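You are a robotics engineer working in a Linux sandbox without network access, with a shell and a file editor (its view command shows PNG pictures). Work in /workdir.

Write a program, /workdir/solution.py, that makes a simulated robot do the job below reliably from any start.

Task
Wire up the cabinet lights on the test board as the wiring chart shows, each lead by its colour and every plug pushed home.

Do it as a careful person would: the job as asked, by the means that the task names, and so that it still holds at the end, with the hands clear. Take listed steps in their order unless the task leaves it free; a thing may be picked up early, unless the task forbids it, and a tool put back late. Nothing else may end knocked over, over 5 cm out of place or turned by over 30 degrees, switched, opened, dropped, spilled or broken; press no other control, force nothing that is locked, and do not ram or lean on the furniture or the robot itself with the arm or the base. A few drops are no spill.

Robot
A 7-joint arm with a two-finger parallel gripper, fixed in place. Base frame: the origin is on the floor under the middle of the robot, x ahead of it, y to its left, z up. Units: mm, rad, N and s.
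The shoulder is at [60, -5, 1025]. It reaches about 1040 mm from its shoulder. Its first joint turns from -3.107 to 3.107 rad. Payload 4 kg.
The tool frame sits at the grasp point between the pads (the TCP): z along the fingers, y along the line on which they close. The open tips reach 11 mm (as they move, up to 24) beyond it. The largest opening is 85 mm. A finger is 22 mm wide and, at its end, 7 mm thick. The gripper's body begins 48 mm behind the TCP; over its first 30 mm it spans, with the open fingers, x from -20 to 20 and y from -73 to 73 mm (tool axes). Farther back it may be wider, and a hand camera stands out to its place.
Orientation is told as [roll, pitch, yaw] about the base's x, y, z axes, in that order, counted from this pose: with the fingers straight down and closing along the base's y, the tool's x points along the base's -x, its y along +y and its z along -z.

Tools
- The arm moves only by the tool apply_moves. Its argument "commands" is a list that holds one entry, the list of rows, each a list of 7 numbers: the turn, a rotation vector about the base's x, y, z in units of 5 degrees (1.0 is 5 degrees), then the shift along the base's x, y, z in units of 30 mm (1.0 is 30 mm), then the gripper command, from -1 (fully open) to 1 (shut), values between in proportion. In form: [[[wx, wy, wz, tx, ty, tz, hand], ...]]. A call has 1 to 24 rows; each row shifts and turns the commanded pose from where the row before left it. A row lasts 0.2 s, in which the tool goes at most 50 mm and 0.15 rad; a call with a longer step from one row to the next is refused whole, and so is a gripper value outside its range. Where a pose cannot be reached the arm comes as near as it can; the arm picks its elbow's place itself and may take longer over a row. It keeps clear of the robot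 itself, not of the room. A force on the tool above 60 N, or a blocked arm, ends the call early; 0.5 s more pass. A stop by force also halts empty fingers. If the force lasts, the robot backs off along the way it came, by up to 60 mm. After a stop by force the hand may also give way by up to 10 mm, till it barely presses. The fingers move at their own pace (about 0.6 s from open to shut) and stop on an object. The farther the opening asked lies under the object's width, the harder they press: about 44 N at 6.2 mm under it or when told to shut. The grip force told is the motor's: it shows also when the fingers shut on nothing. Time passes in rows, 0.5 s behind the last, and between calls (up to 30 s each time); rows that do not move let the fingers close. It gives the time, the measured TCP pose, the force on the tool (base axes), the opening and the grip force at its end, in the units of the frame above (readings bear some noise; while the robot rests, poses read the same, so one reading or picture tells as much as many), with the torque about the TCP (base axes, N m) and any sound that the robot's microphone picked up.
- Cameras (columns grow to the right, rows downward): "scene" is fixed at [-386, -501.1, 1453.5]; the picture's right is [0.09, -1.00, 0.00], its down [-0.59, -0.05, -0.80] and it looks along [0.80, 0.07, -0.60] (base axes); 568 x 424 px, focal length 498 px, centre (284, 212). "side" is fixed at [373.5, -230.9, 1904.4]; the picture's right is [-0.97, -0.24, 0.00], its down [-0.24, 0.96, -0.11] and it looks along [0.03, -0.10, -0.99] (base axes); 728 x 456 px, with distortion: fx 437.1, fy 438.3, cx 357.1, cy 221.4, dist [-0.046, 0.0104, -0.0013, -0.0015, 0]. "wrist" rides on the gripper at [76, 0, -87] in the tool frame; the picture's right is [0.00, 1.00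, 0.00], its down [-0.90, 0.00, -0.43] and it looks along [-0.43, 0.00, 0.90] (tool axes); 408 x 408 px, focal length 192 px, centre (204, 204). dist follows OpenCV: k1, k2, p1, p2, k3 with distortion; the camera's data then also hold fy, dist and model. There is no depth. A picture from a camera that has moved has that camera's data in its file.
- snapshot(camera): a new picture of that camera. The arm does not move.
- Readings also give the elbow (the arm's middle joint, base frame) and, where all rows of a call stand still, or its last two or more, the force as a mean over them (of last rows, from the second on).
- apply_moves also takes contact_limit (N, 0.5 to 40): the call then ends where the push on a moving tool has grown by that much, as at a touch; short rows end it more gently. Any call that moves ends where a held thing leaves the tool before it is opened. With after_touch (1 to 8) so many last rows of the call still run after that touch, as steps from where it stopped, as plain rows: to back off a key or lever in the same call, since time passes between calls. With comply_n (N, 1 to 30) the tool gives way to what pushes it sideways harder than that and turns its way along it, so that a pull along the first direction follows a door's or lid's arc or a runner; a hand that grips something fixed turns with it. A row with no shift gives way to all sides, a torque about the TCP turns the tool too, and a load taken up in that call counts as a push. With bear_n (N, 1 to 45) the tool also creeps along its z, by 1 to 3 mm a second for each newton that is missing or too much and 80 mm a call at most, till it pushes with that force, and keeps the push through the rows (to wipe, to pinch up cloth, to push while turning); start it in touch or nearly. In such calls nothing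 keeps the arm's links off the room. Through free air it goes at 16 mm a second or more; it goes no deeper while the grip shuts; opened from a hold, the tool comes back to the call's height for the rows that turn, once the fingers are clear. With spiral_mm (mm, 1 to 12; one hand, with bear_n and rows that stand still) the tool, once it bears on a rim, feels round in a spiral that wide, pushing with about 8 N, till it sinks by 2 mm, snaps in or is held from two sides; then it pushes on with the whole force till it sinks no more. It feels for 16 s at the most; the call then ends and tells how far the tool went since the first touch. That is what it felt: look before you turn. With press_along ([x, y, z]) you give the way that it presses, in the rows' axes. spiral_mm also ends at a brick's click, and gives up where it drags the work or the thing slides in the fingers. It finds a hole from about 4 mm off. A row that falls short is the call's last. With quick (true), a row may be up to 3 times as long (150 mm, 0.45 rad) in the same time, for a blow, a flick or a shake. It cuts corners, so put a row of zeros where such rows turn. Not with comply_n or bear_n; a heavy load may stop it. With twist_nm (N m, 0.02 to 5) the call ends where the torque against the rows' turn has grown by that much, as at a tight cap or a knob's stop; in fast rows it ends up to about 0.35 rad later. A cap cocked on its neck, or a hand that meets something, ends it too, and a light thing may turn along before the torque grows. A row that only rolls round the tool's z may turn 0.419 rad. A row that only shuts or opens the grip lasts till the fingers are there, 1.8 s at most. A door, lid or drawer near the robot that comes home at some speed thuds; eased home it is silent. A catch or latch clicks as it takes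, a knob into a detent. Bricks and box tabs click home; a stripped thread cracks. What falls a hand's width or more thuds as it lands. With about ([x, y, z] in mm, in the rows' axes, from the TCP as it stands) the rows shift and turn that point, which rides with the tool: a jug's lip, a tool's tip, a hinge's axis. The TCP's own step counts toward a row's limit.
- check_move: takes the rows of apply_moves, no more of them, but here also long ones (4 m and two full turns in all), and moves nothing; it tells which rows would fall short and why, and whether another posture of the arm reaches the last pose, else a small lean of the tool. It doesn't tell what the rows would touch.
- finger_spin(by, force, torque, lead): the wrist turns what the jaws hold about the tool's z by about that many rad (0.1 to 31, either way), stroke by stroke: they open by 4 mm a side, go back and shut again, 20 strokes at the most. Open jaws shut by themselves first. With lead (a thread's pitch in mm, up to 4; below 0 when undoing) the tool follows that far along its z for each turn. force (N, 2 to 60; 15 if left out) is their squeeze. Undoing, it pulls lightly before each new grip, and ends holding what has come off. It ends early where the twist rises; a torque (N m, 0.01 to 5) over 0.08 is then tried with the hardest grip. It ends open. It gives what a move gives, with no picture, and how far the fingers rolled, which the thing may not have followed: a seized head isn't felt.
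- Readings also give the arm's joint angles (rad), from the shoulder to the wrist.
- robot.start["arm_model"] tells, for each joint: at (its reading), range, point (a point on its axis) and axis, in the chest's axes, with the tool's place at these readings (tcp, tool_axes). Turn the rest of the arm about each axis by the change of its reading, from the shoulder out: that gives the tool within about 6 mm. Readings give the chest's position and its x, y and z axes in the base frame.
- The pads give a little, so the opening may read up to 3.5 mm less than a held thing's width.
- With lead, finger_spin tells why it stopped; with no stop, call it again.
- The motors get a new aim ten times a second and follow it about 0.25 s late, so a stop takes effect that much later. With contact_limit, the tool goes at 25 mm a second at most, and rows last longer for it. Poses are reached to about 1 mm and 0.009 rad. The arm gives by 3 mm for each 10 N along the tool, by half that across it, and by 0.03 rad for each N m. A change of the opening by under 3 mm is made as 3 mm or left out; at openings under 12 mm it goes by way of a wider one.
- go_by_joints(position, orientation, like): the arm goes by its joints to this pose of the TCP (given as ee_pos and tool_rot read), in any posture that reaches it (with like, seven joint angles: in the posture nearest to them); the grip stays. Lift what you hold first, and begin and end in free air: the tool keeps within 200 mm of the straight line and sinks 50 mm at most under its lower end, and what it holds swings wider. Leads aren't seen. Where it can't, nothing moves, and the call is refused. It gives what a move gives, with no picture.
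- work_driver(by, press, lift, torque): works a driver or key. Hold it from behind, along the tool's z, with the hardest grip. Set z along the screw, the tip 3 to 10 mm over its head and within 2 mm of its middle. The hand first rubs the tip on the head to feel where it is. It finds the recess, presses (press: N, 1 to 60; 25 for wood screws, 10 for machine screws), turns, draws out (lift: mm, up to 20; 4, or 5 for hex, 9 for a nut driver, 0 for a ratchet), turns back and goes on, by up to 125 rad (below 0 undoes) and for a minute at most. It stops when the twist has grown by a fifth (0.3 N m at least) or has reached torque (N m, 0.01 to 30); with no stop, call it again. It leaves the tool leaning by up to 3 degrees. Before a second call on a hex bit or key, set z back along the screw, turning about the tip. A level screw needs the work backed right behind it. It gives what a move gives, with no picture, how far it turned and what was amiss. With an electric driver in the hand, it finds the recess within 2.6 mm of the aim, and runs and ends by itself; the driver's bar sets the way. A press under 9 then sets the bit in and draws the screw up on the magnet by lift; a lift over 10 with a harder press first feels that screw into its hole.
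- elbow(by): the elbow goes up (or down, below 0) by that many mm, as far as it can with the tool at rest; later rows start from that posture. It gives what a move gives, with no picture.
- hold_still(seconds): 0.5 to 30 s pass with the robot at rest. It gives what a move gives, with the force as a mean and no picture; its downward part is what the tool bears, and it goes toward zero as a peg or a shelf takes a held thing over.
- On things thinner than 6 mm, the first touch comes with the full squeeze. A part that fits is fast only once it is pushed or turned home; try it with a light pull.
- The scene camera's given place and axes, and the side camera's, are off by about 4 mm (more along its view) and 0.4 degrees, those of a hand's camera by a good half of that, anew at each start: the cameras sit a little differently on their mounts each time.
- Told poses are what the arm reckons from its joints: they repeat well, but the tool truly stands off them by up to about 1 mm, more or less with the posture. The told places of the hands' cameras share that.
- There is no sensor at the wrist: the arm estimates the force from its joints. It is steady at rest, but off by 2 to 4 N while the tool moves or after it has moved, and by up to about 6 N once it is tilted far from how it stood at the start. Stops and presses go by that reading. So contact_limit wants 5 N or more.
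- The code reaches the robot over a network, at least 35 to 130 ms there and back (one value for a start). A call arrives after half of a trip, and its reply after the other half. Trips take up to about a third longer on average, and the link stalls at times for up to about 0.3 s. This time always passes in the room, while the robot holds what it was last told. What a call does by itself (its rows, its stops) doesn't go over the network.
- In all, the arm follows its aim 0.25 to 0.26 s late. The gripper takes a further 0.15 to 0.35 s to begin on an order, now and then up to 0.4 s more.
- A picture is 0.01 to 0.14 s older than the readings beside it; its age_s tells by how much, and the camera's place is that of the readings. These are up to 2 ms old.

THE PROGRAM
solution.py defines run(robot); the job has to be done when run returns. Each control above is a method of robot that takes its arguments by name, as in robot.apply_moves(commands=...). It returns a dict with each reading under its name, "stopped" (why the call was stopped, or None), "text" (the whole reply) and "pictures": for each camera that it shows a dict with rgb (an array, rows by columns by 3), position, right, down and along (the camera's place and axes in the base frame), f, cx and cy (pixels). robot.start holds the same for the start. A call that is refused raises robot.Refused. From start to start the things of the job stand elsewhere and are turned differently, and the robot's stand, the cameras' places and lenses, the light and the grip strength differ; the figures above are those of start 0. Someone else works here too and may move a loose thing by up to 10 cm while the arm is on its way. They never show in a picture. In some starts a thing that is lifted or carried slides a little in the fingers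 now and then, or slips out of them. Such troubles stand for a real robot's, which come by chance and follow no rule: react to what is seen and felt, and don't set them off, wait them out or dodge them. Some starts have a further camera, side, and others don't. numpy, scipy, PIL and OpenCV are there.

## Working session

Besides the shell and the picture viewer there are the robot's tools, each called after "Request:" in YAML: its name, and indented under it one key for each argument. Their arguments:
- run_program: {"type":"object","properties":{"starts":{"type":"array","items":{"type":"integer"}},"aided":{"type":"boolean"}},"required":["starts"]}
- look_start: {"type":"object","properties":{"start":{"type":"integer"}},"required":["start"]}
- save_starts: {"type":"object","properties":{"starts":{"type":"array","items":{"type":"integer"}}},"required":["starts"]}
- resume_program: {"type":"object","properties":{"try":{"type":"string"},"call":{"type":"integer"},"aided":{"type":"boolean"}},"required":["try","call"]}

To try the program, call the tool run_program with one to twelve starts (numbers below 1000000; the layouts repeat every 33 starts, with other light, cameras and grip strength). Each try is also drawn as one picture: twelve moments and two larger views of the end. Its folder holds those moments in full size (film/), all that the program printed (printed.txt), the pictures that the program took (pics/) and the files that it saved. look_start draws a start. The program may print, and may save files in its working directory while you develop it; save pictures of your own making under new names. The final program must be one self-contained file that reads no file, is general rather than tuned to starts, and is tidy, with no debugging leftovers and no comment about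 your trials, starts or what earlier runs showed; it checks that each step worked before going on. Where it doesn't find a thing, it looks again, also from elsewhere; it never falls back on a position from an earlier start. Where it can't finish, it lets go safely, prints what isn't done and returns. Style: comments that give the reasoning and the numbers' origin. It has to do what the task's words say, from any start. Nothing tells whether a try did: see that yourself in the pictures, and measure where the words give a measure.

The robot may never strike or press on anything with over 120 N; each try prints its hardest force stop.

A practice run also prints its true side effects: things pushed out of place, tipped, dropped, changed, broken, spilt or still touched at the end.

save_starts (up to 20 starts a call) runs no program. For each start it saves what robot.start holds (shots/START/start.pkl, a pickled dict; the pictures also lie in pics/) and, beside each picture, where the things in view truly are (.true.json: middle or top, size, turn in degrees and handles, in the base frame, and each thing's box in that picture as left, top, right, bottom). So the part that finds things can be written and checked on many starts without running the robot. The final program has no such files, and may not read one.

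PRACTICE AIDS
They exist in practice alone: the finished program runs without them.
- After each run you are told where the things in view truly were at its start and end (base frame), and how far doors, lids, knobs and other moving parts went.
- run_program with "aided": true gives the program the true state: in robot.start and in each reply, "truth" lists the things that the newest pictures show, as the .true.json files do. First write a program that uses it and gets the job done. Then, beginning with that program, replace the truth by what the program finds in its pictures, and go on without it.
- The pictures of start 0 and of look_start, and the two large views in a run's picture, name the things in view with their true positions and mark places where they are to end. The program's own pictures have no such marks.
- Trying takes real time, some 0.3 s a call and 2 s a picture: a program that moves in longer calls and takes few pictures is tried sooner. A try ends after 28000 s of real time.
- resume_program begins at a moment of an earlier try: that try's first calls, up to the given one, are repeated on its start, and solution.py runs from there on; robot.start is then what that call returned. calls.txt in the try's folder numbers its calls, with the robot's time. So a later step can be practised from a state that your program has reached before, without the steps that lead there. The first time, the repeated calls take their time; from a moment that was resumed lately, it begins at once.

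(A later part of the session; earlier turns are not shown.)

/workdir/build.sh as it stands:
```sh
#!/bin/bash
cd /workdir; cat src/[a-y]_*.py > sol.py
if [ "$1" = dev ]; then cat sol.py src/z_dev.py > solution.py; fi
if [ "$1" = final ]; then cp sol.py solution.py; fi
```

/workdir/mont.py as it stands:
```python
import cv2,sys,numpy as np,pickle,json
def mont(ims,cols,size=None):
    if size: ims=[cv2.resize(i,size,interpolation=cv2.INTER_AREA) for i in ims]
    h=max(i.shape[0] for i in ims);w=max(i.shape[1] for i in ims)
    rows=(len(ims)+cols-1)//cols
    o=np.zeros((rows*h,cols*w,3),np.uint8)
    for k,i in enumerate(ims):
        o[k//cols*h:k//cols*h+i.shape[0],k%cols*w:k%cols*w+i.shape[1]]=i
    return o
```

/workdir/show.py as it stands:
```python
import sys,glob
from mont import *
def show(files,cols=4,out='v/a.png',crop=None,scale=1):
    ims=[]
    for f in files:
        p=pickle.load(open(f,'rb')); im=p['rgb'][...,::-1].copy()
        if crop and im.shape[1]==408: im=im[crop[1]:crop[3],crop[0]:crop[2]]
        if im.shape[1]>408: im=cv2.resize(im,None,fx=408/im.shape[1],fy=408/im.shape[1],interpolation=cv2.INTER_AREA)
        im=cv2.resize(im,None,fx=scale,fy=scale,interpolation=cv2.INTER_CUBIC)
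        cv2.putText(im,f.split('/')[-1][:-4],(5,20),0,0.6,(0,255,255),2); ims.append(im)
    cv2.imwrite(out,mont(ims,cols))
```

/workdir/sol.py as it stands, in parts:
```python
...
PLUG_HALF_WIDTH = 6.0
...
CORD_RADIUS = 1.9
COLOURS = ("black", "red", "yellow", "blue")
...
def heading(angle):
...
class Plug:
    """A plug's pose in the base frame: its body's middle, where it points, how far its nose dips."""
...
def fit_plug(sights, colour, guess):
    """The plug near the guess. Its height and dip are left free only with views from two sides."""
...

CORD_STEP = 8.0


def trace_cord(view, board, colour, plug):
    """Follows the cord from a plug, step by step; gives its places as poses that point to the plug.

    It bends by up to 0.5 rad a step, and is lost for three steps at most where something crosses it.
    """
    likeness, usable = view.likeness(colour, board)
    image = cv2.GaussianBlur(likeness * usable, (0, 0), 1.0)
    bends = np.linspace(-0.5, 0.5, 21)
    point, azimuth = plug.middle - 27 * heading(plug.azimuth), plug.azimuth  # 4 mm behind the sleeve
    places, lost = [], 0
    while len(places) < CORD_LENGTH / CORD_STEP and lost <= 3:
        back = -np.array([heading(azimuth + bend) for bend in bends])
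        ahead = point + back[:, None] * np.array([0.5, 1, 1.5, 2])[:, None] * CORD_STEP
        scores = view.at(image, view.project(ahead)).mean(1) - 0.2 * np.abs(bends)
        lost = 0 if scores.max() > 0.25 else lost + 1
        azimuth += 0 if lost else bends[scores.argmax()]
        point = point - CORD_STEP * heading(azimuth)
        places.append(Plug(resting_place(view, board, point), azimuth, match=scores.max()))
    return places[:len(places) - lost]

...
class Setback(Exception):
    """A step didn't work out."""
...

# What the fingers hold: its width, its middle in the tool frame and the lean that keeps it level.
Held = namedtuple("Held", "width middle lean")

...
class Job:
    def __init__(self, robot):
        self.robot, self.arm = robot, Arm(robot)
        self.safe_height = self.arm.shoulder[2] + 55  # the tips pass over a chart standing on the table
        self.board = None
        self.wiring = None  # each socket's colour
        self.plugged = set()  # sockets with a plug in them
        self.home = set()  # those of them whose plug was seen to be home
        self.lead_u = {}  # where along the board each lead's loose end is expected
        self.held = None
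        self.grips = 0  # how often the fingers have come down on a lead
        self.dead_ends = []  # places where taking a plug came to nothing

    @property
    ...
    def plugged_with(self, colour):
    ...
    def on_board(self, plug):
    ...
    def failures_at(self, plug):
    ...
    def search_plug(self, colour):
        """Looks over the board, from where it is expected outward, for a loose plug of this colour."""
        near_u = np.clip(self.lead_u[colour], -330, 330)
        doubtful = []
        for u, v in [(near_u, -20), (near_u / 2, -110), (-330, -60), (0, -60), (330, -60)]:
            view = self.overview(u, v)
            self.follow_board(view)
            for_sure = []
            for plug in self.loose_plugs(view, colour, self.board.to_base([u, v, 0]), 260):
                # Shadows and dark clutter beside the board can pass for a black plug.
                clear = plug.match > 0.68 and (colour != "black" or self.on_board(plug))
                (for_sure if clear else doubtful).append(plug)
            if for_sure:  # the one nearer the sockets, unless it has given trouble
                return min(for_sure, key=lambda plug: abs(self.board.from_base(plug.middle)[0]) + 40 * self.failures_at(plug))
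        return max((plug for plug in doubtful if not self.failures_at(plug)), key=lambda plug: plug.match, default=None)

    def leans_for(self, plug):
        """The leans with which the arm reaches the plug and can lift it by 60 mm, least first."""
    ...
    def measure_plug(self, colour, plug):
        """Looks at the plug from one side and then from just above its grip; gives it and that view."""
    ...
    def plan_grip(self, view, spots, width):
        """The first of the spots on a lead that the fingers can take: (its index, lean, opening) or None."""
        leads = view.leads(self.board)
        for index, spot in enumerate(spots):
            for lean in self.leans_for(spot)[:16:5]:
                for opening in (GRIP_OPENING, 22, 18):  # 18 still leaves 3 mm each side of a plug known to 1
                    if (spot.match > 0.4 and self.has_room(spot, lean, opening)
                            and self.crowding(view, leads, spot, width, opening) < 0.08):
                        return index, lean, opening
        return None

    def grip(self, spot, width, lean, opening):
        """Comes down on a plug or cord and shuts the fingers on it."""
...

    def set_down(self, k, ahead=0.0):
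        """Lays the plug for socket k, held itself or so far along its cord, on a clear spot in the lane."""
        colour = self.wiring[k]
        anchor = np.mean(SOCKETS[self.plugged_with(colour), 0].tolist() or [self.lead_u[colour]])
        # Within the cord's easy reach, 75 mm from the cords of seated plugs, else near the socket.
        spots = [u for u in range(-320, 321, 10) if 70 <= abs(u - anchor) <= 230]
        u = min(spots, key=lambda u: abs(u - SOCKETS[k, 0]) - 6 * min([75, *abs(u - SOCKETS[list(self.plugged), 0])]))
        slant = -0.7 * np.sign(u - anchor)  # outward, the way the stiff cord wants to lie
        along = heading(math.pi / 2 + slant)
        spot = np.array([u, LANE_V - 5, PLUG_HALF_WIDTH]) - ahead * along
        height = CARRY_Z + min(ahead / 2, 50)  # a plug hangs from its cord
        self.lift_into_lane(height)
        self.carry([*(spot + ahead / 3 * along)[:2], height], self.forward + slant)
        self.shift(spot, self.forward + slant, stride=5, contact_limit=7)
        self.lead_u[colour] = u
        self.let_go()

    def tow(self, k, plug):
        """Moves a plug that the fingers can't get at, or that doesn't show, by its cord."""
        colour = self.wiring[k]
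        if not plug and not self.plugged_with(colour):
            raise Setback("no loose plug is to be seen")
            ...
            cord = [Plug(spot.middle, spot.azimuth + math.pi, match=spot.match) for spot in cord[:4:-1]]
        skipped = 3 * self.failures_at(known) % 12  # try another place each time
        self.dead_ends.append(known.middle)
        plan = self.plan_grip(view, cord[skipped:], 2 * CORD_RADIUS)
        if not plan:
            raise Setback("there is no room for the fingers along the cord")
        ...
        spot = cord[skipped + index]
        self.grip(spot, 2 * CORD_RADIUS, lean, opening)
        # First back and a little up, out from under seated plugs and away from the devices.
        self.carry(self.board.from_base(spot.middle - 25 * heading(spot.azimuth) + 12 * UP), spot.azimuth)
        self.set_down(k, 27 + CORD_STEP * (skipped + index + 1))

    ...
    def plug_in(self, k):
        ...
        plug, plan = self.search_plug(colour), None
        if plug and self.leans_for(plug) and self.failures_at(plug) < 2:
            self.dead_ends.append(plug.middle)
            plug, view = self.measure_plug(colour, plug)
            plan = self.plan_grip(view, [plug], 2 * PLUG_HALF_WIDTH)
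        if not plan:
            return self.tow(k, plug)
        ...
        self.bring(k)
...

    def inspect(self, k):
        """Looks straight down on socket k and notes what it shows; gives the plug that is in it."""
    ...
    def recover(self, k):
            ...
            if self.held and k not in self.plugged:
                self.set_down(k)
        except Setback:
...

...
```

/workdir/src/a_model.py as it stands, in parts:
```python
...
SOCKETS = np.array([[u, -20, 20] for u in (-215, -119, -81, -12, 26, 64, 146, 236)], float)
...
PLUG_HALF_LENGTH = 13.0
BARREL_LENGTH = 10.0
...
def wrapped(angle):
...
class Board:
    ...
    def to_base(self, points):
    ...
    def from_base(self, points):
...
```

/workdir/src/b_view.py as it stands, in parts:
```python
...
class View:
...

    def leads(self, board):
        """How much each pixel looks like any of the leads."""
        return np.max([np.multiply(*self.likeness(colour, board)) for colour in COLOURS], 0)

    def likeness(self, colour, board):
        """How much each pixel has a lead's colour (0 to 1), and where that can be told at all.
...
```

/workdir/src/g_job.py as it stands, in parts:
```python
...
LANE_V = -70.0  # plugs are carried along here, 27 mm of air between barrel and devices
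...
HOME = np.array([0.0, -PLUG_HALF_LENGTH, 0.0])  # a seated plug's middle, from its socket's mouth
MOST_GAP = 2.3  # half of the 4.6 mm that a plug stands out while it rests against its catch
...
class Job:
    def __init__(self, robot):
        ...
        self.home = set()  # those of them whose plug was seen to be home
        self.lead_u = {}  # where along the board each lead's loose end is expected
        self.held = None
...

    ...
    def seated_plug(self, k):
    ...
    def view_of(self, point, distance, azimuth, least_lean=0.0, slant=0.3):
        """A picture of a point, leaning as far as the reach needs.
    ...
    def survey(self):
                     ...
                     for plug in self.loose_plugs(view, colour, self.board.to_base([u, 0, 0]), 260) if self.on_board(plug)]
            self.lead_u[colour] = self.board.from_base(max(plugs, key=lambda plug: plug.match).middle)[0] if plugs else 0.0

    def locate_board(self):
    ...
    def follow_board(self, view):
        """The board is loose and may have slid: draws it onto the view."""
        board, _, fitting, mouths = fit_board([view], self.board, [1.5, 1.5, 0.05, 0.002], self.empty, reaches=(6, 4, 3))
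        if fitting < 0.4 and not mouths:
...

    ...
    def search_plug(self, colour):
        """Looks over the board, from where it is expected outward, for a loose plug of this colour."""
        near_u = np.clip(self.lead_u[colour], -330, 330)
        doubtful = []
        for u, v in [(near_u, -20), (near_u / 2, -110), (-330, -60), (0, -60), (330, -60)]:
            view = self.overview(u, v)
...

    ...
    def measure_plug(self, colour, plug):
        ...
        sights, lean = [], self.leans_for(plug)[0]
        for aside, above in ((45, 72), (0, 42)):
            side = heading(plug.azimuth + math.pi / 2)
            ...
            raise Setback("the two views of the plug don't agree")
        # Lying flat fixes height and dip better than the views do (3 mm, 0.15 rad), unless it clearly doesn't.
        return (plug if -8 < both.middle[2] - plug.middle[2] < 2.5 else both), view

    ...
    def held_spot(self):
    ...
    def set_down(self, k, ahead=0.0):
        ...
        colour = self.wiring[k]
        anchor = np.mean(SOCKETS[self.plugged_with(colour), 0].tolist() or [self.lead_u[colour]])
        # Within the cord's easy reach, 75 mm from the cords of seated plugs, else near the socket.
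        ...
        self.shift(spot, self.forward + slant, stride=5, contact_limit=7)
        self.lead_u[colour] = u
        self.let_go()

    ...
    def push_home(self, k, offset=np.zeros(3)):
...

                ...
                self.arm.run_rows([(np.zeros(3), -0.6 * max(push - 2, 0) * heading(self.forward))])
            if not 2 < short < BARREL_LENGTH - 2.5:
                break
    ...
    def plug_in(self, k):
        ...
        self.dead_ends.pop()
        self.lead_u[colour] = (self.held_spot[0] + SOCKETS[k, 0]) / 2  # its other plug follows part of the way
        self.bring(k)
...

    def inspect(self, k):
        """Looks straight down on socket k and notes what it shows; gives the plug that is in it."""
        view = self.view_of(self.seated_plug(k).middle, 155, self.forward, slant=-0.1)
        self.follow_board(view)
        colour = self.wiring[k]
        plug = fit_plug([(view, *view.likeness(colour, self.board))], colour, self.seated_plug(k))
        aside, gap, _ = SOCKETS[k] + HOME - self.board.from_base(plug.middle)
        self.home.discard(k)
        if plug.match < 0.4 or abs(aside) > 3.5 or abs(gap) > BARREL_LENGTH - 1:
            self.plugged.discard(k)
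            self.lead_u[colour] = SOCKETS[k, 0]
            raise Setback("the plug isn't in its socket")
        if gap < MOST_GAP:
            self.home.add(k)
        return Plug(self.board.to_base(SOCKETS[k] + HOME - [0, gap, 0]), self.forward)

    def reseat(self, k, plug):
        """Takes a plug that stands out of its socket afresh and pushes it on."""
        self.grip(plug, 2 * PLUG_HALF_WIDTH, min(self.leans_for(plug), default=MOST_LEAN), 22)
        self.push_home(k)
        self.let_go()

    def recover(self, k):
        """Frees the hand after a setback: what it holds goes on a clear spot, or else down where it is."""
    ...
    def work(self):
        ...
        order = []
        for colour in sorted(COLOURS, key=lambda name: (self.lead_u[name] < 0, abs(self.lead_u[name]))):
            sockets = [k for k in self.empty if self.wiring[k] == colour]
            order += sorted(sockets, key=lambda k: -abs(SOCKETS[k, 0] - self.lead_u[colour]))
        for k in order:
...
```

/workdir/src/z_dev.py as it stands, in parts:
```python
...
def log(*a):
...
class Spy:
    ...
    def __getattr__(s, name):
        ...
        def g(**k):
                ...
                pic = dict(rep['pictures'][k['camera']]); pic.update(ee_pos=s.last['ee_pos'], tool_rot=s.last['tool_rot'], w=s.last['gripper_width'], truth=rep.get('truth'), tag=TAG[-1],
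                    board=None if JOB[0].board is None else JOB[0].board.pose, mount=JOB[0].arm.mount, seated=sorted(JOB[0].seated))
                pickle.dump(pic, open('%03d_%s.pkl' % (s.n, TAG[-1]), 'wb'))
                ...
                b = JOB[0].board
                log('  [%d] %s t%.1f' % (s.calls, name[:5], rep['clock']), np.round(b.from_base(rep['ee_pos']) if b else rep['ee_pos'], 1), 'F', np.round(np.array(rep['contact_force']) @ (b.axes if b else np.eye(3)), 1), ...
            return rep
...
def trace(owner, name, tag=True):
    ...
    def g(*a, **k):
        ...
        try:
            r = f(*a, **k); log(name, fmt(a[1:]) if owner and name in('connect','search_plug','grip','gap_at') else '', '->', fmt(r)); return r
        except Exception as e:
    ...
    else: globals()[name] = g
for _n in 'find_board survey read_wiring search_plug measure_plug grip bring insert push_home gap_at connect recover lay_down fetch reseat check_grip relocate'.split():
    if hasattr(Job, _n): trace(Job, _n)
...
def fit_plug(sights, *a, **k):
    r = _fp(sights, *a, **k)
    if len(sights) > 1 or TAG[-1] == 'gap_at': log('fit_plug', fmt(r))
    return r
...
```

View /workdir/v/a.png

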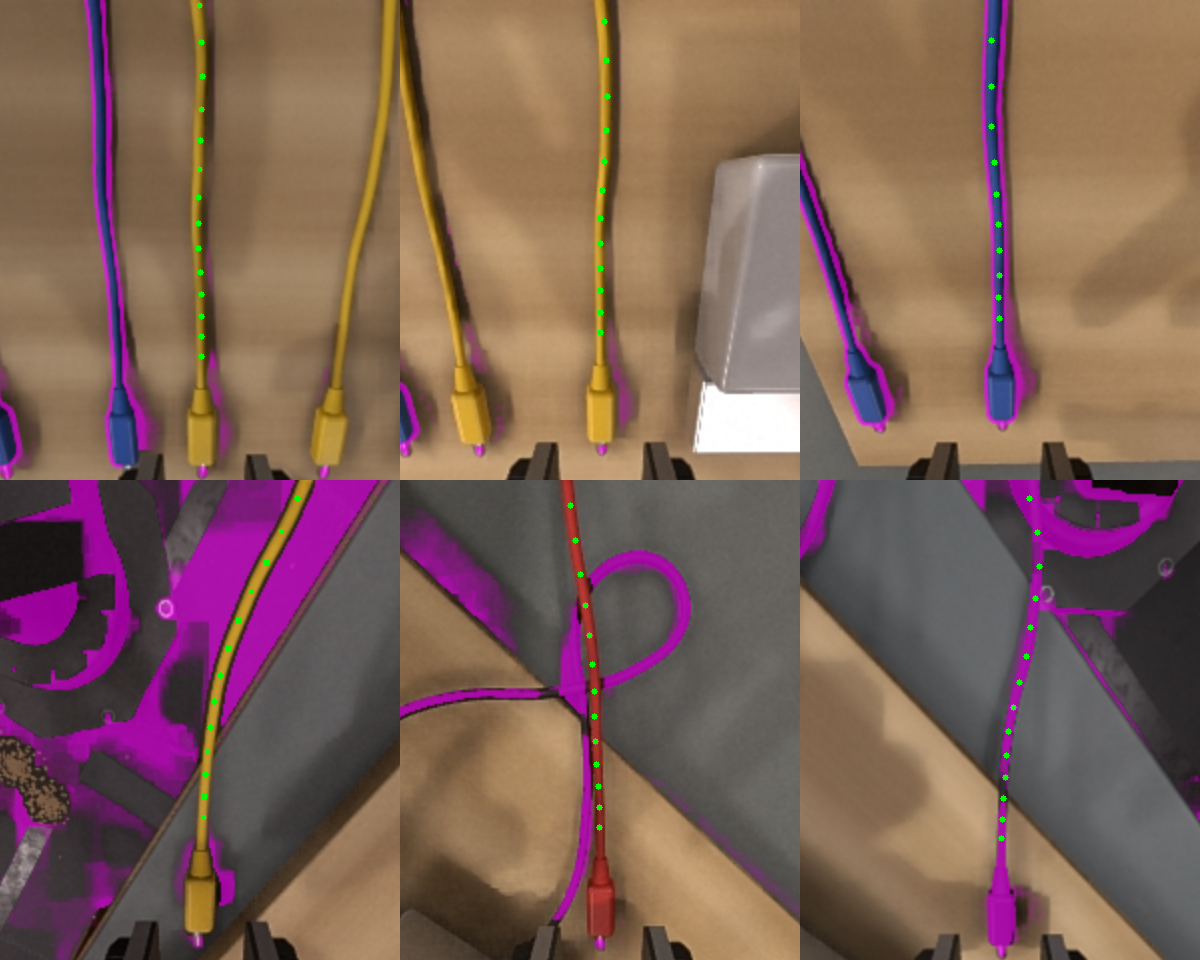

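```bash
cd /workdir && cat > ed.py <<'E'
def sub(f,a,b):
    f='/workdir/src/'+f; s=open(f).read(); assert s.count(a)==1,(f,s.count(a),a); open(f,'w').write(s.replace(a,b))
E
python3 - <<'E'
from ed import sub
sub('b_view.py','''    def leads(self, board):
        """How much each pixel looks like any of the leads."""
        return np.max([np.multiply(*self.likeness(colour, board)) for colour in COLOURS], 0)

''','')
g='g_job.py'
sub(g,'''        leads = view.leads(self.board)
''','''        # Shadows can pass for black, so that colour counts only once there is a seated plug to spare.
        colours = [colour for colour in COLOURS if colour != "black" or self.plugged_with(colour)]
        leads = np.max([np.multiply(*view.likeness(colour, self.board)) > 0.7 for colour in colours], 0).astype(float)
        most_crowding = 0.07 + 0.04 * self.tows
''')
sub(g,"opening) < 0.08):","opening) < most_crowding):")
sub(g,'''# What the fingers hold: its width, its middle in the tool frame and the lean that keeps it level.
Held = namedtuple("Held", "width middle lean")''','''# What the fingers hold: its width, its middle in the tool frame, the lean that keeps it level and,
# for a cord, how far ahead its plug is.
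Held = namedtuple("Held", "width middle lean ahead", defaults=[0.0])''')
sub(g,'''    def set_down(self, k, ahead=0.0):
        """Lays the plug for socket k, held itself or so far along its cord, on a clear spot in the lane."""
        colour = self.wiring[k]
''','''    def set_down(self, k):
        """Lays the plug for socket k, held itself or by its cord, on a clear spot in the lane."""
        colour, ahead = self.wiring[k], self.held.ahead
''')
sub(g,'''        skipped = 3 * self.failures_at(known) % 12  # try another place each time
        self.dead_ends.append(known.middle)
        plan = self.plan_grip(view, cord[skipped:], 2 * CORD_RADIUS)
''','''        skipped = 3 * (self.tows % 3)  # try another place each time
        plan = self.plan_grip(view, cord[skipped:], 2 * CORD_RADIUS)
        self.tows += 1
''')
sub(g,'''        self.grip(spot, 2 * CORD_RADIUS, lean, opening)
''','''        self.grip(spot, 2 * CORD_RADIUS, lean, opening)
        self.held = self.held._replace(ahead=CORD_START + CORD_STEP * (skipped + index + 1))
''')
sub(g,"self.set_down(k, 27 + CORD_STEP * (skipped + index + 1))","self.set_down(k)")
sub('d_plug.py',"CORD_STEP = 8.0\n","CORD_START = 27.0  # from a plug's middle to 4 mm behind its sleeve\nCORD_STEP = 8.0\n")
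sub('d_plug.py',"plug.middle - 27 * heading(plug.azimuth), plug.azimuth  # 4 mm behind the sleeve","plug.middle - CORD_START * heading(plug.azimuth), plug.azimuth")
sub(g,'''        self.dead_ends = []  # places where taking a plug came to nothing
''','''        self.dead_ends = []  # for the socket in hand: places where a plug was tried for in vain,
        self.tows = 0  # and how often its cord was
''')
sub(g,"        self.dead_ends = []\n        for _","        self.dead_ends, self.tows = [], 0\n        for _")
sub(g,'''        if plug and self.leans_for(plug) and self.failures_at(plug) < 2:
            self.dead_ends.append(plug.middle)
            plug, view = self.measure_plug(colour, plug)
            plan = self.plan_grip(view, [plug], 2 * PLUG_HALF_WIDTH)
''','''        if plug:
            self.dead_ends.append(plug.middle)
            if self.leans_for(plug) and self.failures_at(plug) != 3:  # twice by the plug, then by the cord
                plug, view = self.measure_plug(colour, plug)
                plan = self.plan_grip(view, [plug], 2 * PLUG_HALF_WIDTH)
''')
sub(g,'''                clear = plug.match > 0.68 and (colour != "black" or self.on_board(plug))
''','''                clear = plug.match > 0.68 and (colour != "black" or self.on_board(plug)) and self.failures_at(plug) < 4
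''')
sub('z_dev.py',"'find_board survey read_wiring search_plug measure_plug grip bring insert push_home gap_at connect recover lay_down fetch reseat check_grip relocate'","'find_board survey feel_height read_wiring search_plug measure_plug plan_grip grip bring insert push_home inspect connect recover set_down tow reseat'")
sub('z_dev.py',"name in('connect','search_plug','grip','gap_at')","name in('connect','search_plug','grip','inspect','tow')")
sub('z_dev.py',"TAG[-1] == 'gap_at'","TAG[-1] == 'inspect'")
sub('z_dev.py',"seated=sorted(JOB[0].seated)","seated=sorted(JOB[0].plugged)")
sub('z_dev.py',"(rep['stopped'] or '')[:70])","(rep['stopped'] or '')[:70], *[l for l in rep['text'].split('\\n') if 'sound' in l.lower() or 'click' in l.lower() or 'hear' in l.lower()])")
E
cat > lg.sh <<'E'
#!/bin/bash
grep -E "^(feel_height|search_plug|push_home|inspect|connect|grip|measure_plug|bring|insert|set_down|tow|plan_grip|reseat|survey|recover|read_wiring|FAULT)" runs/$1/log.txt | sed -E 's/ RAISED (Setback|BoardMoved)/ !/; s/ dip-?0 / /g; s/ tilt90//g; s/ +/ /g; s/Plug\(//g' | grep -E "^(search_plug|push_home|tow|reseat|feel|FAULT)| !|^plan_grip.*None" | sed -E 's/^search_plug \((\w+)\) ->/\1/; s/ err\[.*//; s/^push_home ->/ push/' | cut -c1-${2:-110} | tr '\n' '|' | sed -E 's/\|(yellow|blue|red|black)/\n\1/g'; echo
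E
./build.sh dev && python3 -m pyflakes sol.py; python3 t10.py 2>&1 | tail -1
```

```text
AttributeError: 'View' object has no attribute 'leads'
python3.13: No module named pyflakes
```

Request:
run_program:
  starts: [33,56,45,62]
  aided: true

```text
start 33: the program ran to its end; ended at 661 s after 400 calls; force stops 0; side effects: none; picture: runs/013_start33/film.png
truly, at the start (base frame, mm): black lead middle [684.0, -112.0, 763.0]; black plug middle [780.0, -156.0, 767.0], turned -130.0 degrees; black plug middle [744.0, -199.0, 767.0], turned -130.0 degrees; red lead middle [626.0, -182.0, 763.0]; red plug middle [722.0, -225.0, 767.0], turned -130.0 degrees; red plug middle [686.0, -268.0, 767.0], turned -130.0 degrees; blue lead middle [152.0, -749.0, 763.0]; blue plug middle [248.0, -793.0, 767.0], turned -130.0 degrees; blue plug middle [212.0, -836.0, 767.0], turned -130.0 degrees; yellow lead middle [209.0, -680.0, 763.0]; yellow plug middle [305.0, -724.0, 767.0], turned -130.0 degrees; yellow plug middle [269.0, -767.0, 767.0], turned -130.0 degrees
truly, at the end (base frame, mm): black lead middle [453.0, -242.0, 764.0]; black plug middle [492.0, -338.0, 781.0], turned -130.0 degrees; black plug middle [553.0, -264.0, 781.0], turned -130.0 degrees; red lead middle [374.0, -334.0, 763.0]; red plug middle [423.0, -420.0, 781.0], turned -130.0 degrees; red plug middle [467.0, -367.0, 781.0], turned -130.0 degrees; blue lead middle [265.0, -474.0, 772.0]; blue plug middle [264.0, -610.0, 781.0], turned 50.0 degrees; blue plug middle [399.0, -449.0, 782.0], turned 50.0 degrees; yellow lead middle [271.0, -447.0, 761.0]; yellow plug middle [374.0, -478.0, 781.0], turned -130.0 degrees; yellow plug middle [322.0, -541.0, 781.0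], turned -130.0 degrees; light test board middle [441.0, -450.0, 772.0], turned -130.0 degrees; wiring chart middle [600.0, -702.0, 877.0], turned -147.0 degrees
blue plug, splitter A: the fingers missed their hold
blue plug, splitter A: the fingers missed their hold
blue plug, splitter A: the fingers missed their hold
blue plug, splitter A: the fingers missed their hold
blue plug, splitter A: the fingers missed their hold
blue plug, splitter A: the fingers missed their hold
blue plug, splitter A: the fingers missed their hold
blue plug, splitter A: the fingers missed their hold
blue plug, splitter A: the fingers missed their hold
blue plug, splitter A: the fingers missed their hold
blue plug, splitter A: the fingers missed their hold
blue plug, splitter A: the plug isn't in its socket
sim 660.9 calls 400 pics 84 real 1252

start 56: the program ran to its end; ended at 415 s after 214 calls; force stops 0; side effects: none; picture: runs/013_start56/film.png
truly, at the start (base frame, mm): black lead middle [443.0, 246.0, 763.0]; black plug middle [545.0, 272.0, 767.0], turned -91.0 degrees; black plug middle [544.0, 216.0, 767.0], turned -91.0 degrees; red lead middle [441.0, 156.0, 763.0]; red plug middle [544.0, 182.0, 767.0], turned -91.0 degrees; red plug middle [543.0, 126.0, 767.0], turned -91.0 degrees; blue lead middle [430.0, -584.0, 763.0]; blue plug middle [532.0, -558.0, 767.0], turned -91.0 degrees; blue plug middle [531.0, -614.0, 767.0], turned -91.0 degrees; yellow lead middle [431.0, -494.0, 763.0]; yellow plug middle [533.0, -468.0, 767.0], turned -91.0 degrees; yellow plug middle [533.0, -524.0, 767.0], turned -91.0 degrees; light test board middle [466.0, -170.0, 772.0], turned -91.0 degrees
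truly, at the end (base frame, mm): black lead middle [345.0, 0.0, 764.0]; black plug middle [435.0, -50.0, 781.0], turned -91.0 degrees; black plug middle [437.0, 46.0, 781.0], turned -91.0 degrees; red lead middle [341.0, -121.0, 763.0]; red plug middle [434.0, -157.0, 781.0], turned -91.0 degrees; red plug middle [435.0, -88.0, 781.0], turned -91.0 degrees; blue lead middle [351.0, -303.0, 775.0]; blue plug middle [430.0, -405.0, 781.0], turned 144.0 degrees; blue plug middle [433.0, -195.0, 781.0], turned -90.0 degrees; yellow lead middle [333.0, -272.0, 759.0]; yellow plug middle [433.0, -233.0, 781.0], turned -91.0 degrees; yellow plug middle [431.0, -315.0, 781.0], turned -91.0 degrees; light test board middle [467.0, -170.0, 772.0], turned -91.0 degrees; wiring chart middle [787.0, -251.0, 877.0], turned -106.0 degrees
sim 415.2 calls 214 pics 54 real 883

start 45: the program ran to its end; ended at 450 s after 243 calls; force stops 0; side effects: none; picture: runs/013_start45/film.png
truly, at the start (base frame, mm): black lead middle [19.0, 706.0, 763.0]; black plug middle [76.0, 795.0, 767.0], turned -48.0 degrees; black plug middle [114.0, 754.0, 767.0], turned -48.0 degrees; red lead middle [79.0, 639.0, 763.0]; red plug middle [137.0, 728.0, 767.0], turned -48.0 degrees; red plug middle [174.0, 687.0, 767.0], turned -48.0 degrees; blue lead middle [573.0, 89.0, 763.0]; blue plug middle [630.0, 177.0, 767.0], turned -48.0 degrees; blue plug middle [668.0, 136.0, 767.0], turned -48.0 degrees; yellow lead middle [513.0, 155.0, 763.0]; yellow plug middle [570.0, 244.0, 767.0], turned -48.0 degrees; yellow plug middle [608.0, 203.0, 767.0], turned -48.0 degrees; light test board middle [319.0, 418.0, 772.0], turned -48.0 degrees; wiring chart middle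 [586.0, 546.0, 877.0], turned -57.0 degrees
truly, at the end (base frame, mm): black lead middle [116.0, 461.0, 764.0]; black plug middle [216.0, 485.0, 781.0], turned -48.0 degrees; black plug middle [152.0, 557.0, 781.0], turned -48.0 degrees; red lead middle [190.0, 365.0, 760.0]; red plug middle [241.0, 457.0, 781.0], turned -48.0 degrees; red plug middle [287.0, 405.0, 781.0], turned -48.0 degrees; blue lead middle [325.0, 242.0, 775.0]; blue plug middle [452.0, 221.0, 781.0], turned 156.0 degrees; blue plug middle [313.0, 377.0, 781.0], turned -48.0 degrees; yellow lead middle [292.0, 252.0, 759.0]; yellow plug middle [338.0, 349.0, 781.0], turned -48.0 degrees; yellow plug middle [392.0, 288.0, 781.0], turned -48.0 degrees; light test board middle [320.0, 419.0, 772.0], turned -48.0 degrees; wiring chart middle [586.0, 546.0, 877.0], turned -57.0 degrees
sim 449.6 calls 243 pics 64 real 934

start 62: the program ran to its end; ended at 487 s after 254 calls; force stops 0; side effects: none; picture: runs/013_start62/film.png
truly, at the start (base frame, mm): black lead middle [683.0, -178.0, 763.0]; black plug middle [776.0, -228.0, 767.0], turned -134.0 degrees; black plug middle [738.0, -269.0, 767.0], turned -134.0 degrees; red lead middle [621.0, -244.0, 763.0]; red plug middle [714.0, -293.0, 767.0], turned -134.0 degrees; red plug middle [676.0, -334.0, 767.0], turned -134.0 degrees; blue lead middle [112.0, -780.0, 763.0]; blue plug middle [205.0, -830.0, 767.0], turned -134.0 degrees; blue plug middle [166.0, -871.0, 767.0], turned -134.0 degrees; yellow lead middle [173.0, -715.0, 763.0]; yellow plug middle [267.0, -765.0, 767.0], turned -134.0 degrees; yellow plug middle [228.0, -806.0, 767.0], turned -134.0 degrees
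truly, at the end (base frame, mm): black lead middle [445.0, -294.0, 764.0]; black plug middle [477.0, -391.0, 781.0], turned -133.0 degrees; black plug middle [544.0, -322.0, 781.0], turned -133.0 degrees; red lead middle [360.0, -380.0, 763.0]; red plug middle [404.0, -469.0, 781.0], turned -134.0 degrees; red plug middle [452.0, -419.0, 781.0], turned -133.0 degrees; blue lead middle [243.0, -514.0, 770.0]; blue plug middle [234.0, -649.0, 781.0], turned 46.0 degrees; blue plug middle [377.0, -497.0, 780.0], turned 47.0 degrees; yellow lead middle [252.0, -486.0, 761.0]; yellow plug middle [352.0, -524.0, 781.0], turned -133.0 degrees; yellow plug middle [295.0, -584.0, 781.0], turned -133.0 degrees; light test board middle [420.0, -501.0, 772.0], turned -133.0 degrees; wiring chart middle [612.0, -740.0, 877.0], turned -142.0 degrees
sim 487.0 calls 254 pics 60 real 1023
```

```bash
cd /workdir && for s in 33 56 45 62; do echo "== $s"; ./lg.sh 013_start$s 70 | cut -c1-260; done; grep -n -m1 -A32 "^connect (6)" runs/013_start33/log.txt | tail -3 >/dev/null; awk '/^connect \(6\)/{f=1} f' runs/013_start33/log.txt | sed -n '14,52p' | cut -c1-170
```

```text
== 33
feel_height -> 762.1
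yellow [297.7 70.3 6. ] az-1 m0.72)| push -1.08
yellow [218.2 -75.2 6. ] az-49 m0.89)| push 1.02
blue [444.8 72.9 6. ] az-2 m0.77)|tow (4, [444.8 72.9 6. ] az-2 m0.77)
blue [224.4 -74.8 6. ] az33 m0.84)| push 7.05|grip ([ 26. -40.3 20. ] az0 m0.00)|reseat (4, [ 26. -40.3 20. ] az0 m0.00)|grip ([ 26. -40.4 20. ] az0 m0.00)|reseat (4, [ 26. -40.4 20. ] az0 m0.00)|grip ([ 26. -40.4 20. ] az0 m0.00)|reseat (4, [ 26. -40.4 20. ] 
blue [250.3 -80. 6. ] az-54 m0.83)| push 0.13
red [-355.3 70.8 6. ] az0 m0.80)| push 0.06
red [-154.4 -114.3 6. ] az73 m0.90)| push 0.61
black [-444.7 70.5 6. ] az1 m0.69)| push 0.72
black [-263.4 -111.6 6. ] az71 m0.82)| push 0.62|inspect (4) !("the plug isn't in its socket")
blue [ 29.2 -52.5 6. ] az41 m0.86)| push 0.6|
== 56
feel_height -> 760.9
yellow [297.3 70.1 6. ] az-2 m0.87)| push 0.42
yellow [217.9 -73.5 6. ] az-49 m0.89)| push 1.65
blue [443.6 71. 6. ] az-2 m0.69)| push -1.12
blue [ 250.2 -103.7 6. ] az-64 m0.87)| push -1.83
red [-354.9 68.6 6. ] az1 m0.81)| push 0.53
red [-153.8 -113.9 6. ] az73 m0.92)| push -0.5
black [-445.2 71.3 6. ] az2 m0.70)| push 0.81
black [-261. -111.8 6. ] az71 m0.83)| push 0.19|
== 45
feel_height -> 760.75
yellow [296.8 70.2 6. ] az-1 m0.88)| push 1.64
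yellow [218. -73.1 6. ] az-50 m0.91)| push 1.12
blue [443.5 71.8 6. ] az-3 m0.67)| push -0.35
blue [ 249.9 -103.6 6. ] az-65 m0.85)| push -2.27
red [-295.9 69.1 6. ] az-2 m0.68)| push 1.64
red [-195.6 -80.6 6. ] az58 m0.90)| push 0.77
black [-444.2 71.6 6. ] az1 m0.70)| push 2.12
black [-272.2 -106.4 6. ] az69 m0.79)| push 0.38|
== 62
feel_height -> 760.55
yellow [297.5 68.9 6. ] az-1 m0.80)| push 1.64
yellow [218.5 -73.3 6. ] az-48 m0.88)| push 0.75
blue [443.6 71.7 6. ] az-2 m0.72)|tow (4, [443.6 71.7 6. ] az-2 m0.72)
blue [220.6 -71.4 6. ] az23 m0.83)| push 8.23| push 8.35| push 2.63| push 0.55|reseat -> None
blue [248.7 -76.9 6. ] az-55 m0.82)| push 1.09
red [-354.8 68.4 6. ] az1 m0.83)| push 0.55
red [-155.4 -114.5 6. ] az73 m0.91)| push 1.32
black [-444.4 70.1 6. ] az3 m0.68)| push 0.4
black [-271.1 -109.4 6. ] az70 m0.72)| push 1.3|
  [86] apply t165.9 [443.8  25.1  27. ] F [-0.6 -1.7 -0.3] w 27.9 q [-1.5  1.3  0.5  0.6  2.1 -1.1  1.3] 
  [87] apply t167.7 [443.8  25.1  27.4] F [-0.8 -1.4 -0.1] w 2.4 q [-1.5  1.3  0.5  0.6  2.1 -1.1  1.3] 
grip (Plug([443.8  37.9   6. ] az1 dip0 m0.72) err[-32.3  -1.8   1.8] -0 tilt90, 3.8, 0.56, 28.0) -> None
  [88] apply t169.5 [4.446e+02 1.000e-01 3.850e+01] F [-1.2 -1.  -3.1] w 2.4 q [-1.5  1.2  0.4  0.7  2.1 -1.1  1.3] 
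  [89] apply t172.2 [443.9   0.5  91.5] F [-2.   0.2 -2.3] w 2.4 q [-1.5  1.2  0.5  0.7  2.2 -1.1  1.3] 
  [90] apply t174.1 [445.3 -33.4  90.1] F [-1.1  0.7 -2.1] w 2.4 q [-1.5  1.1  0.4  0.8  2.1 -1.1  1.4] 
  [91] apply t177.0 [414.1 -82.9  90.9] F [-0.6  0.3 -2.2] w 2.4 q [-1.5  1.   0.4  1.2  2.1 -1.   1.6] 
  [92] apply t184.7 [ 243.1 -102.    91.3] F [-1.  -2.  -2.2] w 2.4 q [-1.5  0.9  0.3  1.3  2.3 -1.2  2.1] 
  [93] apply t188.1 [ 251.3 -111.7   26.9] F [-1.3 -0.  -2.1] w 2.4 q [-1.5  1.   0.2  1.4  2.3 -1.1  2.2] 
  [94] apply t189.8 [ 251.4 -111.8   27.1] F [-1.1 -0.  -2.2] w 28.5 q [-1.5  1.   0.2  1.4  2.3 -1.1  2.2] 
  [95] apply t191.0 [ 251.7 -112.3   94.8] F [ 0.2 -0.5 -1.6] w 28.5 q [-1.5  0.9  0.3  1.3  2.3 -1.2  2.1] 
set_down  -> None
tow (4, Plug([444.8  72.9   6. ] az-2 dip0 m0.77) err[107.8 -96.8   1.8] -174 tilt90) -> None
  [96] apply t193.4 [219.4 -24.  171.1] F [-0.4  0.6 -1.4] w 28.5 q [-1.   1.   0.7  0.8  2.6 -1.5  0.8] 
  [97] pic 23 search_plug
  [98] hold_ t194.6 [219.4 -24.  170.2] F [ 0.5  0.4 -2. ] w 28.5 q [-1.   1.   0.7  0.8  2.6 -1.5  0.8] 
  [99] pic 24 search_plug
fit_board  -> (Board[ 441.74 -450.63  762.8  -129.77], [], 0.92, 1)
loose_plugs  -> (Plug([224.4 -74.8   6. ] az33 dip-0 m0.84) err[ 0.9 -1.2 -0.2] 180 tilt99, Plug([345.  -29.9   6. ] az-7 dip0 m0.79) err[ 2.  -0.4  1.8] -178 tilt90)
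search_plug (blue) -> Plug([224.4 -74.8   6. ] az33 dip-0 m0.84) err[ 0.9 -1.2 -0.2] 180 tilt99
  [100] apply t197.6 [ 187.2 -100.7   98.8] F [ 0.2  1.  -0.8] w 28.5 q [-0.9  0.8  0.6  1.4  2.7 -1.1  1.4] 
  [101] pic 25 measure_plug
loose_plugs  -> (Plug([224.2 -74.2   6. ] az30 dip0 m0.83) err[ 1.5 -1.3 -0.2] 178 tilt99)
  [102] apply t199.0 [226.3 -76.5  66.6] F [ 0.6  0.7 -1.5] w 28.5 q [-1.   0.9  0.6  1.2  2.7 -1.2  1.4] 
  [103] pic 26 measure_plug
loose_plugs  -> (Plug([223.  -73.8   6. ] az33 dip0 m0.90) err[ 2.4 -0.5 -0.2] -180 tilt99)
fit_plug Plug([223.5 -74.2   6.2] az32 dip-3 m0.86) err[ 1.8 -0.7 -0.1] 180 tilt99
measure_plug  -> (Plug([223.  -73.8   6. ] az33 dip0 m0.90) err[ 2.4 -0.5 -0.2] -180 tilt99, view)
plan_grip  -> (0, 0.0, 28.0)
  [104] apply t200.7 [223.1 -74.1  69.4] F [-1.1  0.4 -0.5] w 28.5 q [-1.   0.9  0.6  1.2  2.7 -1.1  1.5] 
  [105] apply t201.5 [224.5 -76.8  67.8] F [-0.1  0.8 -1.3] w 28.5 q [-1.   0.9  0.6  1.2  2.7 -1.1  1.5] 
  [106] apply t202.4 [224.9 -75.3  67.8] F [ 0.6  1.2 -0.6] w 28.5 q [-1.   0.9  0.6  1.2  2.7 -1.2  1.4] 
  [107] apply t204.8 [223.7 -75.3  25.5] F [-0.9  1.4  0.4] w 28.5 q [-1.   1.   0.5  1.2  2.6 -1.1  1.5] 
  [108] apply t206.6 [223.5 -75.3  25.5] F [-0.9  1.3  0.3] w 12.0 q [-1.   1.   0.5  1.2  2.6 -1.1  1.5] 
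grip (Plug([223.  -73.8   6. ] az33 dip0 m0.90) err[ 2.5 -1.5 -0.2] -180 tilt99, 12.0, 0.0, 28.0) -> None
  [109] apply t209.1 [223.5 -75.1  71.6] F [-2.4  1.1 -1.7] w 12.0 q [-1.   0.9  0.6  1.2  2.7 -1.2  1.5] 
  [110] apply t215.5 [ 80.3 -59.   71.4] F [ 1.3  0.6 -2.2] w 12.0 q [-0.7  0.9  0.7  1.4  2.5 -1.1  0.8] 
  [111] pic 27 bring
   TRUE in hand [ 1.3 -0.1 19.2] board [ 80.5 -60.2  52.2] tilt 99 yaw 180
```

```bash
cd /workdir && python3 -c "
from show import *
fs=[]
for s in (33,56,45,62):
    F=sorted(glob.glob('runs/013_start%d/*inspect.pkl'%s)); fs+=[F[2],F[-4],F[-1]]
show(fs,6,'v/a.png',(124,30,284,190),1.6)"
```

```text
(no output)
```

View /workdir/v/a.png

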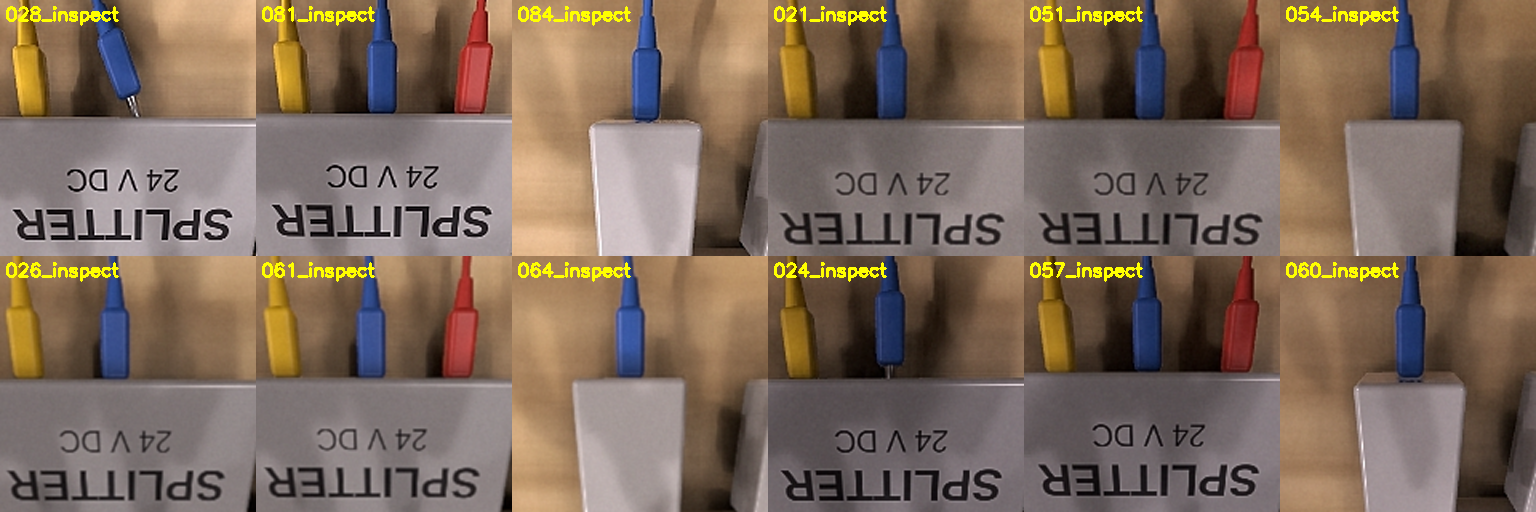

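```bash
cd /workdir && grep -c go_by runs/013_*/log.txt; grep -hE "sound|click" runs/013_*/log.txt | cut -c100-260 | sort | uniq -c | sort -rn | head -5; python3 - <<'E'
from ed import sub
g='g_job.py'
sub(g,"        self.lead_u = {}  # where along the board each lead's loose end is expected","        self.expected = {}  # the (u, v) at which each lead's loose end is expected")
sub(g,'''            self.lead_u[colour] = self.board.from_base(max(plugs, key=lambda plug: plug.match).middle)[0] if plugs else 0.0
''','''            clearest = max(plugs, key=lambda plug: plug.match, default=None)
            self.expected[colour] = self.board.from_base(clearest.middle)[:2] if clearest else (0.0, 0.0)
''')
sub(g,'''        near_u = np.clip(self.lead_u[colour], -330, 330)
        doubtful = []
        for u, v in [(near_u, -20), (near_u / 2, -110), (-330, -60), (0, -60), (330, -60)]:''',
'''        near_u, near_v = np.clip(self.expected[colour], (-350, -20), (350, 50))
        doubtful = []
        for u, v in [(near_u, near_v), (near_u / 2, -110), (-330, 30), (0, 30), (330, 30)]:''')
sub(g,"or [self.lead_u[colour]])","or [self.expected[colour][0]])")
sub(g,"        self.lead_u[colour] = u\n","        self.expected[colour] = (u, LANE_V)\n")
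sub(g,"        self.lead_u[colour] = (self.held_spot[0] + SOCKETS[k, 0]) / 2  # its other plug follows part of the way","        self.expected[colour] = ((self.held_spot[0] + SOCKETS[k, 0]) / 2, LANE_V)  # its other plug follows part way")
sub(g,"(self.lead_u[name] < 0, abs(self.lead_u[name]))","(self.expected[name][0] < 0, abs(self.expected[name][0]))")
sub(g,"SOCKETS[k, 0] - self.lead_u[colour]))","SOCKETS[k, 0] - self.expected[colour][0]))")
sub(g,"[1.5, 1.5, 0.05, 0.002]","[1.5, 1.5, 0.005, 0.002]")
sub(g,"((45, 72), (0, 42))","((95, 62), (0, 42))")
sub(g,'''        # Lying flat fixes height and dip better than the views do (3 mm, 0.15 rad), unless it clearly doesn't.
        return (plug if -8 < both.middle[2] - plug.middle[2] < 2.5 else both), view''',
'''        # Lying flat fixes height and dip better than the views do (2 mm, 0.08 rad), unless it clearly doesn't.
        higher = both.middle[2] - plug.middle[2]
        if higher > -8:
            both.middle[2] = max(both.middle[2], plug.middle[2] + PLUG_HALF_LENGTH * abs(both.dip))  # on its edge at least
        return (plug if -8 < higher < 2 and abs(both.dip) < 0.08 else both), view''')
s=open('/workdir/src/'+g).read()
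a=s.index('    def inspect(self, k):'); b=s.index('    def reseat(')
s=s[:a]+'''    def inspect(self, k):
        """Looks down on socket k and notes what it shows; gives the plug that is in it."""
        colour, sights = self.wiring[k], []
        self.home.discard(k)
        # A plug that fell out can lie right under its socket: for one that isn't home, a second
        # view from 80 mm to the side tells its height.
        for sideways in (0, -80 * np.sign(SOCKETS[k, 0])):
            view = self.view_of(self.board.to_base(SOCKETS[k] + HOME + [sideways, 0, 0]), 155, self.forward, slant=-0.1)
            self.follow_board(view)
            sights.append((view, *view.likeness(colour, self.board)))
            plug = fit_plug(sights, colour, self.seated_plug(k))
            aside, gap, sag = SOCKETS[k] + HOME - self.board.from_base(plug.middle)
            in_line = plug.match > 0.4 and abs(aside) < 3 and abs(sag) < 7 and abs(wrapped(plug.azimuth - self.forward)) < 0.2
            if in_line and abs(gap) < MOST_GAP:
                self.home.add(k)
                break
        if not in_line or abs(gap) > BARREL_LENGTH - 1.5:
            self.plugged.discard(k)
            self.expected[colour] = (SOCKETS[k, 0], LANE_V)
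            raise Setback("the plug isn't in its socket")
        return Plug(self.board.to_base(SOCKETS[k] + HOME - [0, gap, 0]), self.forward)

'''+s[b:]
s=s.replace("BARREL_LENGTH - 2.5","BUTTING")
s=s.replace('''
# What the fingers hold''','''BUTTING = 6.8  # a plug stops 4.6 mm short at the catch and 10 at the face; its place in the hand is known to 2

# What the fingers hold''')
open('/workdir/src/'+g,'w').write(s)
E
./build.sh dev; python3 -c "import sol"
```

```text
runs/013_start33/log.txt:3
runs/013_start45/log.txt:1
runs/013_start56/log.txt:1
runs/013_start62/log.txt:1
```

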